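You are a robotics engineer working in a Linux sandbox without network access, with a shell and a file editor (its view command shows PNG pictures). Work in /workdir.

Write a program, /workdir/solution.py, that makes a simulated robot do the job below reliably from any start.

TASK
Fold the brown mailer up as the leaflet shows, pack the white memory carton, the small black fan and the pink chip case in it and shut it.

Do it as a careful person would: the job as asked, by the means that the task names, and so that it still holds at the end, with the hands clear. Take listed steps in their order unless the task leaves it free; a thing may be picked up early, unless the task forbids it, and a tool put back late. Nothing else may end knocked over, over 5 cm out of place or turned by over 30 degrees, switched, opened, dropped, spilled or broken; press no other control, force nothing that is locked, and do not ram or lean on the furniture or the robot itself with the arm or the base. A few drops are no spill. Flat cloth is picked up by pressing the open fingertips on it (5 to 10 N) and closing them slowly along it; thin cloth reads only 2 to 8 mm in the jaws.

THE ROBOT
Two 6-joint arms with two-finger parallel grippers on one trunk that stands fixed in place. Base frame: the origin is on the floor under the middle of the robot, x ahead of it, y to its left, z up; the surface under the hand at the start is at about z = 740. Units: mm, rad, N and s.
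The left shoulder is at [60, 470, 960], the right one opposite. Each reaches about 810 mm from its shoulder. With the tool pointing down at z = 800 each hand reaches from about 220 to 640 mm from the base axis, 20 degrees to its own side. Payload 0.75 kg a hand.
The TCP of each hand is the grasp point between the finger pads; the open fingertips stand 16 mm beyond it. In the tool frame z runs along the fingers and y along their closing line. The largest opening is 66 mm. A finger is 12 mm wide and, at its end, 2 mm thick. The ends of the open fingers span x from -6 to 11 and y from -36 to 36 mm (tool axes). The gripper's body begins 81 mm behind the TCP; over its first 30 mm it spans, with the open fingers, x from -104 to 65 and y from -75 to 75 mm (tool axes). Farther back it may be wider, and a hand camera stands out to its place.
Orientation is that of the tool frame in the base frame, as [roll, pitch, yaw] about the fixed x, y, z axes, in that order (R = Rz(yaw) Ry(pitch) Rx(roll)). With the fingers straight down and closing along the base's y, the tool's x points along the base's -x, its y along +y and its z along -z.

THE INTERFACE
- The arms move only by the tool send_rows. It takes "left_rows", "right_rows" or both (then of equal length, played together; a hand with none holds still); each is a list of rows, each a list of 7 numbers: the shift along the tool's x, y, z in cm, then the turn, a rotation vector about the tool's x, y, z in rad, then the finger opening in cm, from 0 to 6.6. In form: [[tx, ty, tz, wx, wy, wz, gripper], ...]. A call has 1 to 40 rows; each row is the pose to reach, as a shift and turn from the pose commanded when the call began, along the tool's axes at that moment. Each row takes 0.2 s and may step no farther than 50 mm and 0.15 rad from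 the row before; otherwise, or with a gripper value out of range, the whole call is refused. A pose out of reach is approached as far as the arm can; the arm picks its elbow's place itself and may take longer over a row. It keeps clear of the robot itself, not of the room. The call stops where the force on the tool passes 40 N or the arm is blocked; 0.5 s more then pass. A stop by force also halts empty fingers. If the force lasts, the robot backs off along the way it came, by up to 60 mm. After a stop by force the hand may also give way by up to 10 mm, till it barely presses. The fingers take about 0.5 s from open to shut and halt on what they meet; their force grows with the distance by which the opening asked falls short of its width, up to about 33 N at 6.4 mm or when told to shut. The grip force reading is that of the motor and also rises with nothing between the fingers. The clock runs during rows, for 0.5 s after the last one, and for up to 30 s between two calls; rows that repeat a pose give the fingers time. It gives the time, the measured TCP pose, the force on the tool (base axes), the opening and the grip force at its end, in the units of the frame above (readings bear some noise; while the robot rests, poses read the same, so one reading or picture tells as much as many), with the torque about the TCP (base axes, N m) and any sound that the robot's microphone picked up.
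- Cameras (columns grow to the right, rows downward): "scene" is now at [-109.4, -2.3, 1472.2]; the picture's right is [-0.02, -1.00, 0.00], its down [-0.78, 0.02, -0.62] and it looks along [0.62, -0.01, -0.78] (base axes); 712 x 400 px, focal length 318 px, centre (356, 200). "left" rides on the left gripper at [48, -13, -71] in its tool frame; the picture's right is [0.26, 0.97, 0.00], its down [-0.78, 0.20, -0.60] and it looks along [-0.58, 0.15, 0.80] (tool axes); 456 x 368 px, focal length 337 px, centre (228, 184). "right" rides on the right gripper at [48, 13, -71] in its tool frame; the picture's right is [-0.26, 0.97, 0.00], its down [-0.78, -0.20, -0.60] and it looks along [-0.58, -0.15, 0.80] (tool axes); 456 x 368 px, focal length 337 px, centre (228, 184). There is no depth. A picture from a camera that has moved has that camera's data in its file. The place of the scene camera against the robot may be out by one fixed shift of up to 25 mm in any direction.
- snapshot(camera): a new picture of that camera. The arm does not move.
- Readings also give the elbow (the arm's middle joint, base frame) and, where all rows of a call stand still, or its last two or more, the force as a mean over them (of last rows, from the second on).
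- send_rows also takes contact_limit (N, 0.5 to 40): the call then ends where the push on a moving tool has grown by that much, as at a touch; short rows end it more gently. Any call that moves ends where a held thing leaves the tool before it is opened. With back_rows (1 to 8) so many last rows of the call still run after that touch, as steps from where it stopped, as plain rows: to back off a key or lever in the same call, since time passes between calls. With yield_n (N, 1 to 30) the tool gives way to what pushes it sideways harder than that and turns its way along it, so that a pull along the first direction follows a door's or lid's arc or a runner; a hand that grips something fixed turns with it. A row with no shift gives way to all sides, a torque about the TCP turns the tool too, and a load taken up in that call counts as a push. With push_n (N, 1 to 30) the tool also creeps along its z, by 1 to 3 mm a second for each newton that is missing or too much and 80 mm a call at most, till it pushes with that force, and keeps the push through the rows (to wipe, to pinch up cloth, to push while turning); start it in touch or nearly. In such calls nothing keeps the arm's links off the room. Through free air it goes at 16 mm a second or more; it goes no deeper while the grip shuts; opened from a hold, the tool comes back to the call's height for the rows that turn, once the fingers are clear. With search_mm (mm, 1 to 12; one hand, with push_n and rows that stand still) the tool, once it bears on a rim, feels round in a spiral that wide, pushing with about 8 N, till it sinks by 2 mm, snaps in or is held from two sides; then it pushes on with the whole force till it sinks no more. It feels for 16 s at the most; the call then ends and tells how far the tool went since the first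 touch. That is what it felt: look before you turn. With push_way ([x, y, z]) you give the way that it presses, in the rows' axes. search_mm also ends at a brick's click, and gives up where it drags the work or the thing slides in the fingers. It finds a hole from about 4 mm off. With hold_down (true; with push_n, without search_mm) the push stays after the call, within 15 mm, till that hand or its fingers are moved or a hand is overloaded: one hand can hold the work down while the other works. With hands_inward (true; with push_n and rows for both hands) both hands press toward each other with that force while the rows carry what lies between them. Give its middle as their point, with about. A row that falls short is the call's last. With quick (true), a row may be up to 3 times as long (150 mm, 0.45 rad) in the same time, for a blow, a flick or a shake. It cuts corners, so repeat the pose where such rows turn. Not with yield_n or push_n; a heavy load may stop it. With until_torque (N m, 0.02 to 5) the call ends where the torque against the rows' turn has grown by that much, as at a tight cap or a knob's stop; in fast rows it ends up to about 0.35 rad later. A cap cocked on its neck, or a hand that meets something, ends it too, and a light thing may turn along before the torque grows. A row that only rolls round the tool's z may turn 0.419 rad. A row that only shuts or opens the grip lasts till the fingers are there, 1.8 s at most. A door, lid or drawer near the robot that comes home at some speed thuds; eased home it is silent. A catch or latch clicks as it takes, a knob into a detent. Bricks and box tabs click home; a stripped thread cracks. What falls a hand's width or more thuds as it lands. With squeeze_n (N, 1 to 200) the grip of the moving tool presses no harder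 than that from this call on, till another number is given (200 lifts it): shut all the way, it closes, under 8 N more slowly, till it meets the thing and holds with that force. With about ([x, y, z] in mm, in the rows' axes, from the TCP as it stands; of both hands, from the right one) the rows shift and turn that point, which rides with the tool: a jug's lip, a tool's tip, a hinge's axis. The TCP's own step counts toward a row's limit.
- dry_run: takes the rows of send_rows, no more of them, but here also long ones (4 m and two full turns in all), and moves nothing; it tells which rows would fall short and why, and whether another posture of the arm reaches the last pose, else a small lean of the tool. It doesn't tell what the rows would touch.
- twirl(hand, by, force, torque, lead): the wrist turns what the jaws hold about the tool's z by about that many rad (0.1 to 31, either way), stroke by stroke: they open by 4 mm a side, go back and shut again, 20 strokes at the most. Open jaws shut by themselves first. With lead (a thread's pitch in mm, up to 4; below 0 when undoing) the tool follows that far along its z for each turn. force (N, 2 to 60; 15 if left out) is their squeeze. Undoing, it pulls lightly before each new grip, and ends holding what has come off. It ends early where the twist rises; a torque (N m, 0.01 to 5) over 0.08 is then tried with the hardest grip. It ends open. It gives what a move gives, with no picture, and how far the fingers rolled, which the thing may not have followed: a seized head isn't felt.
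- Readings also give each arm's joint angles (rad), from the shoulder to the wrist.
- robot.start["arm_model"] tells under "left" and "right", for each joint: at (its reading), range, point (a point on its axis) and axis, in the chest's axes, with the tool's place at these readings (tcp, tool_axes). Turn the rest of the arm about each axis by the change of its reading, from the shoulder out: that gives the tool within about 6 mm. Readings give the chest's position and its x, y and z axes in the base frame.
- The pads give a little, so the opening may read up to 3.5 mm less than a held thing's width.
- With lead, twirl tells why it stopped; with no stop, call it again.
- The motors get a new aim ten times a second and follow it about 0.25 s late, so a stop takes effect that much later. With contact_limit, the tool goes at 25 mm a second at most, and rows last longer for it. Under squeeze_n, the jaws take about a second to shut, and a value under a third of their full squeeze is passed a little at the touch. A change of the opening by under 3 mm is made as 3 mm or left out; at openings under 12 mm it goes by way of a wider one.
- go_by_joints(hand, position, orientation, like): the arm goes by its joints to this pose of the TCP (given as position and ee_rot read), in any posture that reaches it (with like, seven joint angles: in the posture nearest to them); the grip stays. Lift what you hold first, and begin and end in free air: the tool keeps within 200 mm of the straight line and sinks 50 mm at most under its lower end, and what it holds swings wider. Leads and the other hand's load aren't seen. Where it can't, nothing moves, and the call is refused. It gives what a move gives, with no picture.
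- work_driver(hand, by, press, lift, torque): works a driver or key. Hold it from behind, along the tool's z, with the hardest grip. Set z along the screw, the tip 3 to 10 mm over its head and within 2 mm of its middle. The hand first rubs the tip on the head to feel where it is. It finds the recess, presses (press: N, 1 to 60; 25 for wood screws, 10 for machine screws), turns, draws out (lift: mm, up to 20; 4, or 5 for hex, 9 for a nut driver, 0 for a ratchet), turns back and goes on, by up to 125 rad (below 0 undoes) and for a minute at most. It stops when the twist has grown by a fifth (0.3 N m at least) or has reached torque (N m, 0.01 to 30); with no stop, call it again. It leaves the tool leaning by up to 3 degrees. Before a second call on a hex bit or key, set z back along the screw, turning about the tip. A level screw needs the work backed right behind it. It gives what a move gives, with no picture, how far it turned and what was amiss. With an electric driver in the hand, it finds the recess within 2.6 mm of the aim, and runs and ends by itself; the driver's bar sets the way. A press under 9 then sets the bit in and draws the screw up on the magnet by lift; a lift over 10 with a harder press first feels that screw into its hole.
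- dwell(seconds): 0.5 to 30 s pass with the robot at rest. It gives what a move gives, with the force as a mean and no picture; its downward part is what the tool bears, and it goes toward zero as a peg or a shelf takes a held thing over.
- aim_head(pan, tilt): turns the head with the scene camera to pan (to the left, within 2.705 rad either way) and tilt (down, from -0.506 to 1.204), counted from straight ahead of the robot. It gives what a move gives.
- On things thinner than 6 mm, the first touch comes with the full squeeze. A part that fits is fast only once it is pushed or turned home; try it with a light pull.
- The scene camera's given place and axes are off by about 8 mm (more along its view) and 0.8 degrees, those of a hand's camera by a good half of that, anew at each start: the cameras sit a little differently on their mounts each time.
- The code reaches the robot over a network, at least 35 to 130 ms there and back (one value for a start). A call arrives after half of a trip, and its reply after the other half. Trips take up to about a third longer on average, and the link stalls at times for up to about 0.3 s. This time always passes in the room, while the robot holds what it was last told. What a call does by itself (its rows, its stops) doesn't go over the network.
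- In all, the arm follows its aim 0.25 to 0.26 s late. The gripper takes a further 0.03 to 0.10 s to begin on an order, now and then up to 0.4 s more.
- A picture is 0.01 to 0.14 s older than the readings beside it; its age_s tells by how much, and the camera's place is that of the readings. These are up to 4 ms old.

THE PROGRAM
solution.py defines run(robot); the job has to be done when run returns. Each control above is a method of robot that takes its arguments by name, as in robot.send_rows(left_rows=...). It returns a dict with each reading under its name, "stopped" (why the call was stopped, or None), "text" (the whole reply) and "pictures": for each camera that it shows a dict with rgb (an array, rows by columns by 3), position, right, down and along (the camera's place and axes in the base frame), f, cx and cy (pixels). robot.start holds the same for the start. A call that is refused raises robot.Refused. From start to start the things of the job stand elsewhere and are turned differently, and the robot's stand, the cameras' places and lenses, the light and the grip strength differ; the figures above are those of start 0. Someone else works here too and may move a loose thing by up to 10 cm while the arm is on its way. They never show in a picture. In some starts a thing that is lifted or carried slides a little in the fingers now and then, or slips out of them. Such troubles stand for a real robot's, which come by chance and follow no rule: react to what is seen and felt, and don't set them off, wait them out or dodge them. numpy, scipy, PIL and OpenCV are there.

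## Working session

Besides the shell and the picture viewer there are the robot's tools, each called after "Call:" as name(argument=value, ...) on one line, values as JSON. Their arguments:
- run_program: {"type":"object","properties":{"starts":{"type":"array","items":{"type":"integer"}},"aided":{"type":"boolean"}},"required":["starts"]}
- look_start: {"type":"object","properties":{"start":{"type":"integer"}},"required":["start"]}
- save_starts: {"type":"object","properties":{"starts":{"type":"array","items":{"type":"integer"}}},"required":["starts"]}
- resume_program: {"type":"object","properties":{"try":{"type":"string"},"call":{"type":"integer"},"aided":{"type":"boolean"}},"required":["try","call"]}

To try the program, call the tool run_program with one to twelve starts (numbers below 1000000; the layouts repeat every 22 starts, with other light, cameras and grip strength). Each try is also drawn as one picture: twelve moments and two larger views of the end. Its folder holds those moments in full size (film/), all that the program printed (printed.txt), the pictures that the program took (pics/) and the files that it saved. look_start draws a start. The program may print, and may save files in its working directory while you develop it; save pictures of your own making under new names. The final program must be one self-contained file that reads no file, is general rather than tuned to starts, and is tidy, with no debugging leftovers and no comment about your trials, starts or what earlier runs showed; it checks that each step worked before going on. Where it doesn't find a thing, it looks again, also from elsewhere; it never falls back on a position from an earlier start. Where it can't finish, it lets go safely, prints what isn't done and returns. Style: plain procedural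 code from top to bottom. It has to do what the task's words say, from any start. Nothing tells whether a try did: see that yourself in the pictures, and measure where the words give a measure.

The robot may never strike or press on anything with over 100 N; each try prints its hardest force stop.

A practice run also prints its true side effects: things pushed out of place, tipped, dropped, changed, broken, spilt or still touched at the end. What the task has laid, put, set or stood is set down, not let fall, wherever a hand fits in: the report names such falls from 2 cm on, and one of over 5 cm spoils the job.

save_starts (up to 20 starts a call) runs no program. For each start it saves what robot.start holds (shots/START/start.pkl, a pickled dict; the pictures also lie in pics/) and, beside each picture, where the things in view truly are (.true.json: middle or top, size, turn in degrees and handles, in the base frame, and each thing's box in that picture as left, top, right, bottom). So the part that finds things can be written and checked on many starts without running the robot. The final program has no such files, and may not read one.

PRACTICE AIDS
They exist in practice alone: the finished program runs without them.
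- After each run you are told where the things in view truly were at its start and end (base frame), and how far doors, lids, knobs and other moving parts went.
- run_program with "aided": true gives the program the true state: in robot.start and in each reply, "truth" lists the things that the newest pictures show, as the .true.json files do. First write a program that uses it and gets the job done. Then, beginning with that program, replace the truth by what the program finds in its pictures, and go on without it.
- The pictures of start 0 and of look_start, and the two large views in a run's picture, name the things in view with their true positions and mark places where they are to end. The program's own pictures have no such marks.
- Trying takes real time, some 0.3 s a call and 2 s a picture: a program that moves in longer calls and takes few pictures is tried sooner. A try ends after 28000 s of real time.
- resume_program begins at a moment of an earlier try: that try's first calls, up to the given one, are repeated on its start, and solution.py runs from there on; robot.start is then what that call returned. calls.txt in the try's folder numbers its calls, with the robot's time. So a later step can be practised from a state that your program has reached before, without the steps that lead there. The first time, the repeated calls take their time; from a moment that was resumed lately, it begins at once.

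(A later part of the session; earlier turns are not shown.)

```bash
cd /workdir; cat src/e_fold.py
```

```text
# ---------------------------------------------------------------- handling the mailer

def on_box(R, p, point=TIP):
    """The tool pose that puts a point of the tool at p, with R and p given in the mailer's frame."""
    return NOW['box'] @ at(R, p, point)


def on_panel(panel, point, angles):
    return apply(folded(angles)[panel], point)


def on_lid(back, lid, r, v):
    return on_panel('lid', [121.9 + r, v, CARD / 2], dict(back=back, lid=lid))


def fingertip(side, width):
    return np.array([3., side * width / 2, 16])


def low_finger(R, width):
    return fingertip(-np.sign(R[2, 1]), width)


def press(hand, R, p, force, grip, point=TIP):
    p = np.asarray(p, float)
    swing(hand, on_box(R, p + 65 * Z, point), [on_box(R, p, point)], grip=grip, squeeze_n=200)
    place(hand, on_box(R, p + 9 * Z, point), tolerance=1.5)
    move(hand, on_box(R, p, point), step=6, push=-force * Z)


def hold_down(hand, u, v, force, grip, least_tilt=30, bound_for=None):
    """Press on the flat card, leaning the hand as its reach asks, here and where the mailer is bound for."""
    reach = max((apply(box, [u, v, 0])[:2] - ARM[hand]['points'][0][:2]
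                 for box in (NOW['box'], bound_for) if box is not None), key=np.linalg.norm)
    azimuth = np.degrees(np.arctan2(reach[1], reach[0])) - heading(NOW['box'])
    tilt = np.clip((np.linalg.norm(reach) - 550) / 3.5, least_tilt, 45)
    press(hand, lean(azimuth, tilt, azimuth), [u, v, CARD + tilt / 9], force, grip)


def leave(hand, *shifts, **options):
    """Move a hand by shifts given in the mailer's frame, one after the other."""
    start = aimed(hand)
    move(hand, [pose(np.eye(3), NOW['box'][:3, :3] @ shift) @ start for shift in np.cumsum(shifts, 0)], **options)


def carry(hand, x, y, yaw, force=0, **leeway):
    """Slide the mailer by the part that a hand holds."""
    goal = spot(x, y, yaw, **leeway)
    move(hand, goal @ inverse(NOW['box']) @ aimed(hand), step=15, push=-force * Z)
    NOW['box'] = goal


def holds(hand, thinnest=1., thickest=5.):
    return thinnest < ARM[hand]['width'] < thickest


def require(done, what):
    if not done:
        raise GiveUp(what)


# ---------------------------------------------------------------- the front and back walls

def drag(goal, side, least_tilt):
    """Slide the mailer with a finger of each hand pressed on its flat side flaps."""
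    for attempt in range(5):
        rest = inverse(NOW['box']) @ goal
        if np.linalg.norm(rest[:2, 3]) < 8 + 2 * attempt and abs(heading(rest)) < 3.5 + attempt:
            return
        for hand in HANDS:
            v = side * SIDES[hand]
            ahead = side < 150 and apply(NOW['box'], [35, v, 0])[0] < max(300, NOW['edge'] + 25)
            hold_down(hand, 88 if ahead else 35, v, 10, 0, least_tilt, goal)
        stages = [NOW['box'] @ pose(turn(Z, heading(rest) * share), rest[:3, 3] * share) for share in (.25, .5, .75, 1)]
        paths = {hand: [at(aimed(hand)[:3, :3], apply(box @ inverse(NOW['box']) @ aimed(hand), TIP)) for box in stages]
                 for hand in HANDS}
        travel(paths, step=8, push={hand: 5 * unit((paths[hand][-1] - aimed(hand))[:3, 3] + Z) - 10 * Z for hand in HANDS})
        travel({hand: [raised(backed(tool(hand), 40), 30)] for hand in HANDS})
        NOW['box'] = goal
        look()
    raise GiveUp('the mailer does not slide into place')


def crack_lid():
    """Close a fingertip on the edge of the left wing and lift it until the lid's crease gives."""
    R, inward, edge = lean(199, 4, 109), turn(Z, 199)[:, 0], np.array([220.8, 113, 0])
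    press('left', R, edge - 8 * inward - 1.5 * Z, 1, 66, low_finger(R, 66))
    unload('left')
    if set_grip('left', 13, rest=3, squeeze_n=10):
        u, v, _ = edge + 19 * inward
        move('left', [on_box(lean(199, min(25, 4 + 1.5 * a), 109),
                             [59, np.interp(a, [10, 35], [v, 110]), 0] + np.interp(a, [10, 35], [u - 59, 140]) * turn(Y, -a)[:, 0],
                             low_finger(R, 13)) for a in range(3, 46, 3)], step=4, rest=0)
    lift('left', 30)
    look('right', lid=13, back=0)


def stand_lid_up():
    """Push the raised wing's edge up with one finger, slide along to the lid and pinch it."""
    contact = low_finger(lean(199, 22, 109), 50) - 16 * Z
    path = []
    for a in np.linspace(np.clip(angle('back') + angle('lid'), 11, 80), 90, 17):
        R = lean(np.interp(a, [20, 80], [199, 180]), np.interp(a, [40, 90], [22, 0]), np.interp(a, [20, 80], [109, 90]))
        back = np.interp(a, [10, 60, 90], [0, 10, 14])
        path.append(on_box(R, on_lid(back, a - back, np.interp(a, [10, 30], [96, 94]), 113), contact))
    outside = pose(np.eye(3), NOW['box'][:3, :3] @ [16, 2, -1.5]) @ path[0]
    swing('left', pose(np.eye(3), 65 * Z) @ outside, path, grip=50, squeeze_n=200)
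    place('left', outside, tolerance=2)
    move('left', path, step=10, rest=0)
    R = lean(0, 0, 90)
    move('left', [on_box(R, on_lid(14, 76, 94, 48), contact), on_box(R, [122, 48, 96])], step=15)
    set_grip('left', 0, rest=2)
    NOW['angles'].update(back=7, lid=82)


def take_lid():
    goal = spot(max(305, NOW['edge'] + 35), 160, -3, (10, 5, 0, -5, -10), left=[285, 142, 225])
    for _ in range(5):
        drag(goal, 122, 0)
        hold_down('right', 15, -30, 13, 66)
        if angle('back') + angle('lid') < 6:
            crack_lid()
        if angle('back') + angle('lid') >= 6:
            stand_lid_up()
        leave('right', [0, 0, 15], [-30, -80, 60])
        if holds('left'):
            return
        leave('left', [0, 0, 0], [0, 120, 20], grip=66)
        look(lid=angle('lid') / 2, back=0)
    raise GiveUp('the lid does not come up')


def crease_front():
    """With the front wall pressed flat, lift the base by the lid: that breaks the front crease."""
    def lifted(a):
        return on_box(lean(180, np.interp(a, [0, 60], [0, 8]), 90),
                      [-59 + np.interp(a, [0, 60], [0, 12]), 48, 89] + 178 * turn(Y, -a)[:, 0])
    for _ in range(3):
        hold_down('right', -80, -52, 14, 0)
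        move('left', [lifted(a) for a in range(8, 65, 8)], step=12)
        wait(5)
        leave('right', [0, 0, 10], [-30, -40, 58])
        move('left', [lifted(a) for a in (48, 32, 16, 0)], step=15)
        look('left', front=32, back=7, lid=82)
        if angle('front') > 22:
            return
    raise GiveUp('the front wall does not crease')


def lid_grip(back):
    """The left hand's pose, pinching the lid, that holds the back wall at an angle."""
    upright = np.interp(back, [10, 60, 110, 130, 160], [90, 78, 78, 85, 105])
    lag = np.interp(back, [10, 80, 105, 130], [0, 11, 11, 6])
    return on_box(lean(180, 90 - upright + lag, 90), on_lid(back, upright - back, 86, 48))


def raise_back():
    hold_down('right', -20, -45, 17, 66)
    forward_push = NOW['box'][:3, :3] @ [-3, 0, 0]
    move('left', [lid_grip(a) for a in (*range(5, 96, 15), 104)], step=12, push=forward_push)
    move('left', lid_grip(120), step=12, push=forward_push - 4 * Z)
    leave('right', [0, -5, 20], [-20, -70, 60], [-30, -50, 50])
    move('left', lid_grip(135), step=10, push=-6 * Z)
    look('left', back=125, lid=-40)


def overfold_back():
    """Card springs back by two fifths, so the wall goes far past upright and stays there a while."""
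    move('left', [lid_grip(a) for a in (135, 145)], step=10, push=-6 * Z)
    for back in (152, 157, 161, 163, 163, 164, 164, 165, 165):
        move('left', lid_grip(back), step=10, push=-(back - 150.) * Z)
        wait(5)
        if tip('left')[2] < apply(lid_grip(156), TIP)[2]:
            break
    wait(6)
    move('left', [lid_grip(a) for a in (150, 135, 120)] + [on_box(lean(180, 12, 90), on_lid(100, -22, 86, 48))], step=15)
    set_grip('left', 66, rest=2)
    leave('left', [8, 30, 5], [0, 100, 5], [-60, 30, 10])
    look(back=90, lid=-24, left_back_ear=-35, right_back_ear=-35)


def front_grip(front, sideways=0, high=2):
    """The left hand's pose, pinching the front wall, that holds it at an angle."""
    return on_box(turn(Y, front - 90) @ lean(-90, sideways, -90),
                  on_panel('front', [-59 - 44, 55, CARD / 2], dict(front=front)) + high * Z)


def take_front():
    """Pinch the front wall's raised edge and turn the wall upright; the hand then leans out of the way."""
    R = lean(0, 32, -90)
    edge = on_panel('front', [-122, 55, CARD / 2], NOW['angles'])

    def over(depth):
        return on_box(R, edge + (4 - .1 * depth) * turn(Y, -32)[:, 0] + depth * R[:, 2])
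    swing('left', over(-70), [over(19), front_grip(105), front_grip(90, 33)], grip=44, squeeze_n=200)
    place('left', [over(-15), over(19)], tolerance=2)
    set_grip('left', 0, rest=2)
    lift('left', 24, step=8)
    require(holds('left', 1, 8), 'the front wall is not in the fingers')
    move('left', [front_grip(a) for a in (65, 80, 95, 105)], step=12)
    move('left', front_grip(90), step=15)
    move('left', [front_grip(90, sideways, 0) for sideways in (10, 20, 33)], step=15, push=-4 * Z)
    NOW['angles']['front'] = 88


def fold_walls():
    take_lid()
    carry('left', max(396, NOW['edge'] + 130), 160, -15, turns=(0, -5, -10), right=[-97, -190, 145], left=[122, 48, 296])
    look('left', back=7, lid=82)
    crease_front()
    carry('left', 368, 160, -8, turns=(0, -5, -10), right=[-37, -180, 145], left=[165, 48, 327])
    look('left', back=3, lid=86)
    raise_back()
    overfold_back()
    require(angle('back') > 78, 'the back wall does not stay up')
    drag(spot(415, 140, -23, (0, -5, -10)), 200, 25)
    take_front()


# ---------------------------------------------------------------- the ears and the side walls

def behind_ear(side, wall, ear, high, out, gap):
    """A point behind an ear that stands at an angle on its upright wall."""
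    name = '%s %s ear' % (side, wall)
    return on_panel(name, [(59 + high) * (1 if wall == 'back' else -1), SIDES[side] * (95 + out), CARD / 2 - gap],
                    {wall: 88, name: ear})


def fold_front_ear(hand):
    R = lean(-85, 28, -115) if hand == 'left' else lean(110, 33, 185)

    def behind(ear, high=30, out=40, gap=10):
        return on_box(R, behind_ear(hand, 'front', ear, high, out, gap))
    swing(hand, behind(0, 90, 75, 22), [behind(0), behind(156)], grip=0, squeeze_n=200)
    place(hand, behind(0, gap=22), tolerance=3)
    move(hand, [behind(ear) for ear in (*range(0, 121, 20), 135, 150, 156)], step=12)
    wait(8)
    move(hand, [behind(ear, gap=12) for ear in (140, 120, 100, 80, 60)] + [behind(60, 60, 90, 15)], step=20)


def fold_back_ear(hand):
    """The closed fingers go in under the wing, behind the ear, and sweep it round."""
    s = SIDES[hand]
    R = lean(-82 * s, 45, -150 * s)

    def behind(ear, gap=6):
        return on_box(lean(-s * np.interp(ear, [50, 150], [82, 72]), np.interp(ear, [50, 120], [45, 40]), -150 * s),
                      behind_ear(hand, 'back', ear, 20, 42, gap))

    def beside(u, v, z):
        return on_box(R, [u, s * v, z])
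    way_in = [beside(118, 170, 36), beside(118, 122, 17)]
    sweep = [beside(95, 130, 17), beside(70, 137, 17)] + [behind(ear) for ear in (25, 50, 75, 100, 120, 135, 150, 156)]
    way_out = [behind(ear, 12) for ear in (140, 120, 100, 80)] + [beside(20, 190, 50), beside(10, 210, 100)]
    swing(hand, beside(60, 215, 70), way_in + sweep + way_out, grip=0)
    place(hand, way_in, tolerance=3)
    move(hand, sweep, step=12)
    wait(8)
    move(hand, way_out, step=20)


def raise_side(hand, holder, pivot):
    """The holder tips the mailer, a finger goes under the side flap, and lifts it against the ears."""
    s, held = SIDES[hand], aimed(holder)
    R = lean(-112 * s, 40, -22 * s)
    finger = low_finger(R, 66)

    def under(outer, out):
        return on_box(R, on_panel(hand + ' outer', [25, s * (98.25 + out), 0], {hand + ' outer': outer}), finger)

    def beside(v, z):
        return on_box(R, [25, s * v, z], finger)
    swing(hand, beside(265, 80), [under(0, 112), under(97, 100)], grip=66)
    tipping = turn(X, s * np.degrees(64 / (229 + pivot)))
    axis = np.array([0, -s * pivot, 0])
    move(holder, NOW['box'] @ pose(tipping, axis - tipping @ axis) @ inverse(NOW['box']) @ held, step=10)
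    place(hand, [beside(245, 36), beside(232, 24), beside(210, 15)], tolerance=3)
    move(holder, held, step=10, push=-10 * Z)
    move(hand, [under(a, np.interp(a, [7, 40, 90], [113, 110, 100])) for a in (14, 20, 28, 36, 48, 60, 75, 90, 97)], step=12)
    wait(3)
    move(hand, [under(a, 105) for a in (75, 55, 35)] + [under(35, 150), beside(280, 140)], step=20)


def right_back_wall(hand):
    """Pull the back wall upright by its ear, which would else stand in the way of the rolled flap."""
    R, v = lean(0, 20, 180), 95 * SIDES[hand]
    swing(hand, on_box(R, [-5, v, 140]), [on_box(R, [18, v, 20])], grip=40, squeeze_n=200)
    place(hand, [on_box(R, [12, v, 76]), on_box(R, [28, v, 32])], tolerance=2, tries=2)
    set_grip(hand, 0, rest=3)
    set_grip(hand, 0, squeeze_n=6)
    move(hand, on_box(R, [19, v, 22]), step=4, push=-4 * Z, rest=3)
    set_grip(hand, 40, rest=2, squeeze_n=200)
    move(hand, on_box(R, [-5, v, 140]))


def roll_side(hand):
    """One finger rolls the flap over the ears, both squeeze it, and a push down clicks its tabs home."""
    s, R = SIDES[hand], lean(0, 0, 180)

    def inner_finger(v, z, width=66):
        return on_box(R, [0, s * v, z], fingertip(-s * np.sign(R[1, 1]), width))
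    swing(hand, inner_finger(230, 120), [inner_finger(62, 28)], grip=66, squeeze_n=200)
    place(hand, inner_finger(215, 68), tolerance=3)
    move(hand, [inner_finger(*p) for p in ((180, 75), (150, 92), (120, 102), (100, 104), (80, 101), (62, 92), (54, 76), (52, 56))], step=12)
    for v, z, width in ((54, 50, 54), (58, 36, 46), (64, 24, 38), (72, 18, 30)):
        move(hand, inner_finger(v, z, width), grip=width, step=10, rest=2)
    move(hand, on_box(R, [0, s * 94, 23]), grip=0, step=3)
    heard = NOW['reply']['text']
    set_grip(hand, 0, rest=3)
    heard += NOW['reply']['text']
    for z in (17, 12):
        if 'click' not in heard:
            move(hand, on_box(R, [0, s * 94, z]), rest=3, step=4, push=-5 * Z, squeeze_n=6)
            heard += NOW['reply']['text']
    move(hand, on_box(R, [0, s * 94, 23]), rest=3, squeeze_n=200)
    return 'click' in heard and holds(hand, 5, 12)


def fold_side(hand, holder, pivot, rolling_place=None):
    fold_front_ear(hand)
    fold_back_ear(hand)
    look(holder, **{hand + ' front ear': 88, hand + ' back ear': 88})
    require(min(angle(hand + ' front ear'), angle(hand + ' back ear')) > 65, 'the %s ears do not stay in' % hand)
    raise_side(hand, holder, pivot)
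    NOW['angles'][hand + ' outer'] = 46
    if rolling_place:
        carry(holder, *rolling_place, 5)
    look(holder, **{hand + ' outer': 46})
    require(angle(hand + ' outer') > 30, 'the %s flap does not come up' % hand)
    if rolling_place:
        right_back_wall(hand)
    require(roll_side(hand), 'the %s wall does not lock' % hand)
    NOW['angles'].update({hand + ' outer': 90, hand + ' top': 82, hand + ' inner': 98,
                          hand + ' front ear': 90, hand + ' back ear': 90})


def fold_sides():
    carry('left', 400, 130, -22, 8, turns=(0, -4, -8, -12), right=[4, -167, 198])
    look('left', front=88)
    fold_side('right', 'left', 229, (355, 92, 0))
    set_grip('left', 24, rest=2)
    move('left', backed(aimed('left'), 75))
    carry('right', 365, 105, -5, 5)
    look('right', front=87, back=88, lid=-12)
    fold_side('left', 'right', 99)
```

```bash
cd /workdir; cat src/f_pack.py src/g_shut.py
```

```text
# ---------------------------------------------------------------- packing

ITEMS = {'memory carton': dict(size=(92, 40, 17), place=-15), 'fan': dict(size=(50, 50, 16), place=38),
         'chip case': dict(size=(62, 42, 16), place=-43)}
HAND_BODY = np.array([(x, y, z) for x, half in ((-104, 28), (-34, 75), (24, 75), (63, 28)) for y in (-half, half) for z in (-78, -135)])


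def match_item(view, name, near, reach):
    raise GiveUp('no item finder')


def find_item(name):
    stand_back()
    item, score = match_item(picture('scene'), name, [450, -150], 330)
    require(score > .5, 'the %s is not to be seen' % name)
    return item


def way_into_box(name, grip):
    """The right hand's poses from beside the mailer to an item's place in it."""
    place = ITEMS[name]['place']
    return [NOW['box'] @ pose(np.eye(3), p) @ grip for p in ([-10, -220, 84], [3, place, 84], [3, place, CARD])]


def choose_grip(name, item):
    """Of the ways to take an item across its width, the one that the arm follows best: the item's turn and the grip."""
    def strain(path):
        body = apply(path[-1], HAND_BODY)
        crowding = np.minimum(PLATE[0] - body[:, 0], PLATE[1] + 15 - body[:, 2]).max()
        return posture_for('right', path)[1] + max(0, crowding) / 2
    length, width, _ = ITEMS[name]['size']
    choices = []
    for tilt in (8, 13, 18, 23):
        grip = at(lean(0, tilt, 180), [0, 0, 3.5 + tilt / 12])
        setting_down = strain(way_into_box(name, grip))
        for turned in range(0, 360, 90 if length == width else 180):
            taking = item @ pose(turn(Z, turned), np.zeros(3)) @ grip
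            detour = abs(heading(inverse(NOW['box']) @ item @ pose(turn(Z, turned), np.zeros(3))))
            choices.append((setting_down + strain([raised(taking, 80), taking]) + tilt / 20 + detour / 200, turned, grip))
    return min(choices, key=lambda choice: choice[0])[1:]


def pick(name):
    """Take an item, looking again from just over it; gives its pose and the grip."""
    item = find_item(name)
    for _ in range(4):
        turned, grip = choose_grip(name, item)
        item = item @ pose(turn(Z, turned), np.zeros(3))
        lift_clear('right')
        swing('right', raised(item @ grip, 80), [item @ grip], grip=66, squeeze_n=200)
        place('right', raised(item @ grip, 55), tolerance=3, rest=2)
        seen, score = match_item(picture('right'), name, item[:3, 3], 130)
        period = 90 if name == 'fan' else 180
        twist = (heading(inverse(item) @ seen) + period / 2) % period - period / 2
        moved = np.linalg.norm((seen - item)[:2, 3])
        item = pose(turn(Z, heading(item) + twist), seen[:3, 3]) if score > .5 else find_item(name)
        if score > .5 and moved < 20 and abs(twist) < 20:
            place('right', raised(item @ grip, 22), tolerance=1.5)
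            place('right', item @ grip, tolerance=1.5, tries=2, step=10)
            set_grip('right', 0, rest=3)
            return item, grip
    raise GiveUp('the %s does not stay where it is seen' % name)


def lift_clear(hand):
    low = TABLE + 110 - tip(hand)[2]
    if low > 0:
        lift(hand, low)


def make_room():
    """Open the fingers between the right wall and the carton, to leave a gap for the chip case."""
    R = lean(0, 18, 180)
    place('right', [on_box(R, [6, -52, 80]), on_box(R, [6, -52, 30])], grip=0, tolerance=1.5)
    place('right', on_box(R, [6, -52, 8]), tolerance=1.5, tries=2, step=10)
    for v, width in ((-50, 20), (-47, 34), (-44, 46)):
        move('right', on_box(R, [6, v, 8]), grip=width, step=4, rest=2)
    move('right', on_box(R, [6, -44, 90]), grip=38)


def pack(name):
    width = ITEMS[name]['size'][1]
    for _ in range(4):
        item, grip = pick(name)
        beside, over, goal = way_into_box(name, grip)
        if holds('right', width - 6, width + 4):
            lift('right', 70, step=15)
        if holds('right', width - 6, width + 4):
            swing('right', beside, [over, goal])
        if holds('right', width - 6, width + 4):
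            move('right', over, step=20)
        if holds('right', width - 6, width + 4):
            place('right', raised(goal, 24), tolerance=1.5, step=15)
            move('right', goal, step=6, push=-2 * Z)
            set_grip('right', width + 5, rest=3)
            lift('right', 85, step=15)
            return
        set_grip('right', 66, rest=2)
        lift_clear('right')
    raise GiveUp('the %s does not stay in the fingers' % name)


def let_go_of_wall(hand):
    set_grip(hand, 30, rest=2)
    leave(hand, [0, 0, 85], [-20, 80 * SIDES[hand], 40])


def take_wall(hand):
    R, v = lean(0, 0, 180), 94 * SIDES[hand]
    swing(hand, on_box(R, [-10, v * 1.6, 130]), [on_box(R, [0, v, 40])], grip=34, squeeze_n=200)
    place(hand, [on_box(R, [0, v, 100]), on_box(R, [0, v, 75])], tolerance=2)
    move(hand, on_box(R, [0, v, 38]), step=12)
    set_grip(hand, 0, rest=3)
    require(holds(hand, 5, 12), 'the %s wall is not in the fingers' % hand)


def pack_all():
    let_go_of_wall('right')
    park('right')
    carry('left', 352, 58, 27, 3, turns=(0, -6, -12), right=[-78, 42, 206])
    let_go_of_wall('left')
    look(front=87, back=88, lid=-12)
    pack('memory carton')
    pack('fan')
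    make_room()
    pack('chip case')
    look()

# ---------------------------------------------------------------- the wings, the tuck and the lid

def tuck_grip(lid, tuck, v, yaw, sideways=0, depth=22):
    """The pose of a hand that pinches the tuck, leaning sideways toward the side that it is not on."""
    point = on_panel('tuck', [236.1 + depth, v, CARD / 2], dict(back=88, lid=lid, tuck=tuck))
    return on_box(turn(Y, 2 - lid - tuck) @ lean(yaw, sideways, yaw), point)


def fold_wing(hand, holder):
    """One hand holds the lid upright by the tuck; the other sweeps a wing far round with closed fingers."""
    s, lid = SIDES[hand], angle('back') + angle('lid') - 88
    R = lean(-80 * s, 70, -80 * s)

    def holding(lid):
        return tuck_grip(lid, 0, -45 * s, 90 * s, 45, 25)

    def behind(wing, out=36, gap=6):
        return on_box(R, on_panel(hand + ' wing', [190, s * (87.3 + out), CARD / 2 - gap], {'back': 88, hand + ' wing': wing}))
    swing(holder, backed(holding(lid), 75), [holding(0)], grip=66, squeeze_n=200)
    place(holder, holding(lid), tolerance=3)
    set_grip(holder, 0, rest=3)
    require(holds(holder), 'the tuck is not in the fingers')
    move(holder, holding(0), step=10, push=-5 * Z)
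    start = min(angle(hand + ' wing'), 0) - 5
    swing(hand, behind(start, 110, 25), [behind(-20), behind(166)], grip=0, squeeze_n=200)
    place(hand, behind(start, gap=18), tolerance=3)
    move(hand, [behind(wing) for wing in (*range(0, 141, 20), 155, 166)], step=12)
    wait(10)
    move(hand, [behind(wing, gap=10) for wing in (140, 120, 100, 80, 60)] + [behind(50, 110, 15)], step=20)
    look(holder, lid=0, **{hand + ' wing': 90})


def hold_wall():
    """Press the right hand's open fingertips on the top of the right wall."""
    beside, over, on = (on_box(lean(85, 55, 85), p, [8, 0, 16]) for p in ([0, -135, 100], [0, -94, 72], [0, -94, 64]))
    swing('right', beside, [on], grip=56)
    place('right', over, tolerance=1.5)
    move('right', on, step=6, push=-7 * Z)


def fold_tuck():
    """Pinch the tuck, fold it over, and bring the lid forward with it."""
    def path(*stages):
        return [tuck_grip(lid, tuck, 30, -90) for lid, tuck in stages]
    set_grip('left', 50, rest=2)
    place('left', path((-5, 0)), tolerance=3, step=20)
    set_grip('left', 0, rest=3)
    require(holds('left'), 'the tuck is not in the fingers')
    move('left', path((0, 0)), step=10)
    carry('left', 408, 100, 0)
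    look('left', lid=0)
    hold_wall()
    move('left', path((0, 0), (-3, 15), (-5, 30), (-8, 50), (-12, 70), (-16, 90), (-20, 108)), step=12, push=-2 * Z)
    move('left', path((-10, 98), (5, 83), (20, 68), (34, 54)), step=12, push=-2 * Z)
    set_grip('left', 40, rest=3)
    move('left', backed(aimed('left'), 45))
    lift('left', 75)
    look('right', lid=6, tuck=54, back=90)


def shut_lid():
    """The front fingertip steers the tuck in behind the front wall; the rear one presses the lid home."""
    def on_tuck(lid, tuck, tilt, high=0):
        point = on_panel('tuck', [236.1 + 30, 35, 0], dict(back=90, lid=lid, tuck=tuck))
        return on_box(turn(Y, -tilt) @ lean(0, 0, -90), point + high * Z, fingertip(-1, 56))

    def on_top(lid, tilt, width):
        point = on_panel('lid', [121.9 + 62, 35, 0], dict(back=90, lid=lid))
        return on_box(turn(Y, -tilt) @ lean(0, 0, -90), point, fingertip(1, width + 2))
    lid, tuck = angle('back') + angle('lid') - 90, angle('tuck')
    path = [on_tuck(*stage) for stage in ((lid, tuck, 0), (lid + 10, tuck + 16, 0), (28, 90, 0), (40, 108, 0),
                                          (50, 115, 5), (60, 115, 10), (68, 115, 15))]
    swing('left', on_tuck(lid, tuck, 10, 42), path, grip=54)
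    place('left', on_tuck(lid, tuck, 0, 10), tolerance=2)
    move('left', path, step=8)
    move('left', on_top(69, 12, 54), step=8)
    move('left', on_top(70, 0, 66), grip=66, step=8)
    move('left', [on_top(lid, 0, 66) for lid in (78, 85, 91)], step=5, push=-4 * Z, rest=3)
    lift('left', 70)
    leave('right', [0, -6, 16], [0, -100, 50])
    look(lid=90, tuck=92, back=90)


def shut():
    take_wall('left')
    carry('left', 360, 85, -5, 3)
    let_go_of_wall('left')
    look()
    fold_wing('left', 'right')
    set_grip('right', 66, rest=2)
    move('right', backed(aimed('right'), 80))
    look(lid=-10)
    fold_wing('right', 'left')
    fold_tuck()
    shut_lid()
    require(angle('back') + angle('lid') > 174, 'the lid is not shut')


def do_job():
    calibrate()
    NOW['angles'] = {}
    NOW['edge'] = near_edge(picture('scene'))
    look()
    fold_walls()
    fold_sides()
    pack_all()
    shut()
```

```bash
cd /workdir; cat src/c_see.py
```

```text
# ---------------------------------------------------------------- pictures

PLATE = (195., 833.)
SEATS = {camera: np.eye(4) for camera in (*HANDS, 'scene')}
BLANK = np.array(mirrored([
    (-111, .1), (-113, 6), (-118, 9.5), (-122, 10.5), (-122, 95.5), (-119, 96), (-119, 123), (-104, 149.8),
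    (-60.5, 150), (-60.5, 162.3), (-56.5, 162.3), (-56.5, 168), (-53.2, 229.2), (-42, 229.2), (-40, 231.5),
    (-22, 231.5), (-20, 229.2), (20, 229.2), (22, 231.5), (40, 231.5), (42, 229.2), (53.2, 229.2), (56.5, 168),
    (56.5, 162.3), (60.5, 162.3), (60.5, 150), (104, 149.8), (119, 123), (119, 96), (122, 95.5), (123, 88),
    (125.3, 94), (129.2, 104.6), (136, 114), (144.8, 123), (158, 132.8), (172.4, 141), (211.3, 141), (229.5, 88),
    (237, 88), (237, 82.5), (273, 82.5), (283, 79.7), (290.7, 72.3), (293.7, 61.5)]))


def nudge(x):
    return pose(spin(np.radians(x[:3])), x[3:6])


def on_table(x, y, yaw):
    return pose(turn(Z, yaw), [x, y, TABLE])


def picture(camera):
    return view_of(camera, NOW['robot'].snapshot(camera=camera)['pictures'][camera])


def view_of(camera, shot):
    """A picture with its camera's pose, its brightness and its tint (card is redder than the table)."""
    rgb = cv2.GaussianBlur(shot['rgb'].astype(np.float32), (0, 0), .7)
    given = camera_pose(shot)
    light, tint = rgb.mean(2), np.log((rgb[..., 0] + 12) / (rgb[..., 2] + 12))
    bright = light > .45 * np.percentile(light, 80)
    grey = tint[bright & (abs(tint) < .14)]
    view = dict(camera=camera, f=shot['f'], centre=np.array([shot['cx'], shot['cy']]) - .5, given=given, rgb=rgb,
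                light=light, bright=bright, tint=tint - (np.median(grey) if grey.size > 500 else .03))
    if camera in HANDS:
        view['q'] = solve(camera, given @ inverse(ARM[camera]['mount']), ARM[camera]['q'], -.1)[0]
    view['eye'] = eye(view, SEATS[camera], ARM.get(camera, {}).get('offset'))
    view['bright'] &= ~behind_plate(view)
    return view


def behind_plate(view):
    """The pixels that show the robot's own base plate."""
    v, u = np.indices(view['light'].shape)
    rays = np.dstack([(u - view['centre'][0]), (v - view['centre'][1]), np.full(u.shape, view['f'])]) @ view['eye'][:3, :3].T
    x, _, z = view['eye'][:3, 3]
    return (rays[..., 2] < 0) & (z > PLATE[1]) & ((x - PLATE[0]) * -rays[..., 2] + (z - PLATE[1]) * rays[..., 0] < 0)


def eye(view, seat, offset):
    hand = view['camera']
    return (forward(hand, view['q'] + offset) @ ARM[hand]['mount'] if hand in HANDS else view['given']) @ seat


def project(view, C, points):
    p = (points - C[:3, 3]) @ C[:3, :3]
    return p[..., :2] / np.maximum(p[..., 2:], 1) * view['f'] + view['centre']


def from_above(view, image, corner, size, pitch, z):
    """An image of the view, resampled as a map of a level plane (rows along y, columns along x)."""
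    y, x = np.mgrid[:size[1], :size[0]] * pitch
    uv = project(view, view['eye'], np.dstack([x + corner[0], y + corner[1], np.full(x.shape, z)]))
    return cv2.remap(image.astype(np.float32), uv.astype(np.float32), None, cv2.INTER_LINEAR)


def dashes(line, spacing, shortest=0.):
    """Short pieces along a line of points, each as a pair of points."""
    pieces = []
    for a, b in zip(line, line[1:]):
        length = np.linalg.norm(b - a)
        count = max(1, int(length / spacing)) if length > shortest else 0
        pieces += [[a + (b - a) * (i + 1) / (count + 1) + k * unit(b - a) for k in (0, .1)] for i in range(count)]
    return np.array(pieces)


def find_edges(image, valid, pieces, radius, least):
    """Across each projected piece, the steepest fall of the image toward its right: index, place and normal."""
    along = pieces[:, 1] - pieces[:, 0]
    normal = along[:, ::-1] * [-1, 1] / (np.linalg.norm(along, axis=1)[:, None] + 1e-9)
    offsets = np.arange(-radius, radius + .01, .5 if radius > 6 else .25)

    def sample(layer, shift):
        uv = pieces[:, :1] + (offsets + shift)[:, None] * normal[:, None]
        return map_coordinates(layer.astype(np.float32), [uv[..., 1], uv[..., 0]], order=1)
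    fall = (sample(image, -1) - sample(image, 1)) * (sample(valid, -2.5) * sample(valid, 2.5) > .9)
    best = fall.argmax(1)
    index = np.flatnonzero((fall.max(1) > least) & (best > 0) & (best < len(offsets) - 1))
    peak = np.maximum(fall - .6 * fall.max(1)[:, None], 0) * (abs(offsets - offsets[best, None]) < 2) + 1e-9
    return index, (pieces[:, 0] + (peak @ offsets / peak.sum(1))[:, None] * normal)[index], normal[index]


def fit(model, searches, spread, radii, x=None):
    """Parameters that lay the model's projected pieces on the edges found; also the misses (px) in each picture."""
    x = np.zeros(len(spread)) if x is None else x
    for radius in radii:
        found = [search(pieces, radius) for search, pieces in zip(searches, model(x))]

        def misses(x):
            return [((pieces[index, 0] - uv) * normal).sum(1) for pieces, (index, uv, normal) in zip(model(x), found)]
        scale = max(.5, radius / 5)
        x = least_squares(lambda x: np.concatenate([miss / np.sqrt(1 + (miss / scale) ** 2 / 2) for miss in misses(x)]
                                                   + [x / spread * 2 * scale]), x, x_scale=spread, max_nfev=8).x
    return x, misses(x)


# ---------------------------------------------------------------- finding the blank, and calibrating on it

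RIM = dashes(np.c_[BLANK, np.full(len(BLANK), CARD)][[0, *range(len(BLANK))[::-1]]], 5, 7)
LOOKOUTS = {'left': [((460, 340, 970), 135), ((460, 200, 1070), 0), ((260, 60, 1070), 315), ((260, 200, 1070), 90),
                     ((460, 200, 1070), 225), ((260, 340, 1070), 270)],
            'right': [((260, -140, 970), 270), ((460, -20, 1070), 0), ((260, 80, 1070), 0), ((260, 80, 1070), 135),
                      ((360, -140, 970), 180), ((460, -200, 1020), 180)]}


def rim_search(view):
    return lambda pieces, radius: find_edges(view['tint'], view['bright'], pieces, radius, .06)


def finger_rims(hand):
    """The outlines of the open fingertips as the hand's own camera sees them, in the tool frame."""
    rims = []
    for k in (-1, 1):
        low, high = (1.4, 4.1) if k != SIDES[hand] else (3.4, 3.2)
        line = np.array([(-1.65 - low, 33 * k, 0), (-1.65, 33 * k, 16), (8.6, 33 * k, 16), (8.6 + high, 33 * k, 6)])
        rims.append(dashes(line[::k], 2.))
    return np.concatenate(rims)


def match_blank(view, near, reach, yaws):
    """The pose near a point that lays the flat blank best on the card in a picture, and its score (1 at best)."""
    pitch, half = 4., 80
    card = np.clip((view['tint'] - .11) / .04, -1, 1) * view['bright']
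    corner = np.asarray(near[:2]) - reach - half * pitch
    chart = from_above(view, card, corner, [int(2 * reach / pitch) + 2 * half + 1] * 2, pitch, TABLE + CARD)
    found = []
    for yaw in yaws:
        shape = np.zeros((2 * half + 1,) * 2, np.float32)
        cv2.fillPoly(shape, [(BLANK @ turn(Z, yaw)[:2, :2].T / pitch + half).round().astype(np.int32)], 1)
        _, score, _, cell = cv2.minMaxLoc(cv2.matchTemplate(chart, shape, cv2.TM_CCORR))
        found.append((score / shape.sum(), *(corner + (np.array(cell) + half) * pitch), yaw))
    score, x, y, yaw = max(found)
    return on_table(x, y, yaw), score


def facing(hand, position, target, roll=None):
    """The tool pose that puts the hand's camera at a position and points it at a target."""
    along = unit(np.asarray(target, float) - position)
    right = unit(np.cross(along, along * [-1, -1, 0] if roll is None else turn(Z, roll)[:, 0]))
    return pose(np.c_[right, np.cross(along, right), along], position) @ inverse(ARM[hand]['mount'])


def seen_alone(view, guess):
    """The camera's pose in the blank's frame from this picture alone, or None."""
    C = inverse(match_blank(view, guess[:3, 3], 100, heading(guess) + np.arange(-18, 19, 3))[0]) @ view['eye']
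    for _ in range(2):
        x, (misses,) = fit(lambda x: [project(view, nudge(x) @ C, RIM)], [rim_search(view)],
                           np.array([6., 6, 6, 30, 30, 30]), (36, 24, 16, 10, 6, 3))
        C = nudge(x) @ C
    return C if (abs(misses) < 1).sum() > 60 else None


def seat_by_fingers(hand, view, light):
    """The shift of a hand camera on its mount that puts the fingertips where they show."""
    shifts = np.mgrid[-16:17, -16:17, -18:19:2].reshape(3, -1).T.astype(float)
    pieces = project(view, np.eye(4), apply(inverse(ARM[hand]['mount']), finger_rims(hand)) - shifts[:, None, None])
    along = pieces[..., 1, :] - pieces[..., 0, :]
    normal = along[..., ::-1] * [-1, 1] / np.linalg.norm(along, axis=-1)[..., None]
    outside, inside = (map_coordinates(light, (pieces[..., 0, :] + k * normal).T[::-1], order=1) for k in (-3, 3))
    return shifts[(outside - inside).sum(0).argmax()]


def fit_arms(views, box):
    """Fit the joint offsets, the cameras' seats and the blank's pose to pictures of the blank and the fingertips."""
    def unpack(x):
        return (dict(left=np.radians(x[:6]), right=np.radians(x[6:12]), scene=None),
                dict(left=nudge(x[12:18]), right=nudge(x[18:24]), scene=nudge(x[24:30])),
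                box @ pose(turn(Z, x[32]), [x[30], x[31], 0]))

    def model(x):
        offsets, seats, blank = unpack(x)
        eyes = [inverse(blank) @ eye(view, seats[view['camera']], offsets[view['camera']]) for view in views]
        return ([project(view, C, RIM) for view, C in zip(views, eyes)]
                + [project(own[hand][0], ARM[hand]['mount'] @ seats[hand], fingers[hand]) for hand in HANDS])

    def rim(view):
        alone = project(view, view['alone'], RIM)
        return lambda pieces, radius: rim_search(view)(alone if radius > 3 else pieces, 3)

    def tips(hand):
        return lambda pieces, radius: find_edges(light[hand], light[hand] >= 0, pieces, min(radius, 6), 15)
    own = {hand: [view for view in views if view['camera'] == hand] for hand in HANDS}
    light = {hand: np.max([view['light'] for view in own[hand]], 0) for hand in HANDS}
    fingers = {hand: finger_rims(hand) for hand in HANDS}
    x = np.zeros(33)
    x[15:18], x[21:24] = (seat_by_fingers(hand, own[hand][0], light[hand]) for hand in HANDS)
    spread = np.array([1.5, 1, 1, 3, 2, 3] * 2 + [.5, .5, .5, 4, 4, 4] * 2 + [.8, .8, .8, 15, 15, 15, 30, 30, 4])
    x, misses = fit(model, [*map(rim, views), *map(tips, HANDS)], spread, (100, 20, 6, 3, 3), x)
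    agreeing = [(abs(miss) < 2).sum() > max(10, .6 * len(miss)) for miss in misses]
    return unpack(x), agreeing[0] and sum(agreeing) >= len(agreeing) - 1


def park(hand, **options):
    """Hold a hand clear of the mailer, with its camera on it."""
    x, y, _ = NOW['box'][:3, 3]
    swing(hand, facing(hand, [x - 80, y + 300 * SIDES[hand], 1040], [x + 25, y, TABLE + 55]), rest=2, **options)


def stand_back():
    for hand in HANDS:
        swing(hand, facing(hand, [240, 420 * SIDES[hand], 1060], [380, 80, TABLE]), grip=66, rest=2)


def find_blank():
    for pan in (.05, .35, -.25):
        take_readings(NOW['robot'].aim_head(pan=pan, tilt=.97))
        stand_back()
        view = picture('scene')
        box, score = match_blank(view, [380, 100], 280, range(-180, 180, 5))
        if score > .4:
            return view, box
    raise GiveUp('the mailer is not to be seen')


def calibrate():
    """Find the blank and use it to learn how the arms and the cameras truly stand."""
    for _ in range(3):
        scene, box = find_blank()
        views = [scene]
        for hand in HANDS:
            for position, roll in LOOKOUTS[hand]:
                goal = facing(hand, position, apply(box, [40, 0, 0]), roll)
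                if posture_for(hand, [goal])[1] < 5:
                    swing(hand, goal, rest=2)
                    views.append(picture(hand))
            stand_back()
        views.append(picture('scene'))
        for view in views:
            view['alone'] = seen_alone(view, box)
        views = [view for view in views if view['alone'] is not None]
        if all(sum(view['camera'] == camera for view in views) >= (4 if camera in HANDS else 2) for camera in SEATS):
            (offsets, seats, NOW['box']), agreed = fit_arms(views, box)
            if agreed:
                SEATS.update(seats)
                for hand, arm in ARM.items():
                    arm.update(aim=arm['aim'] - arm['offset'] + offsets[hand], offset=offsets[hand])
                return
    raise GiveUp('the pictures of the mailer do not agree')
```

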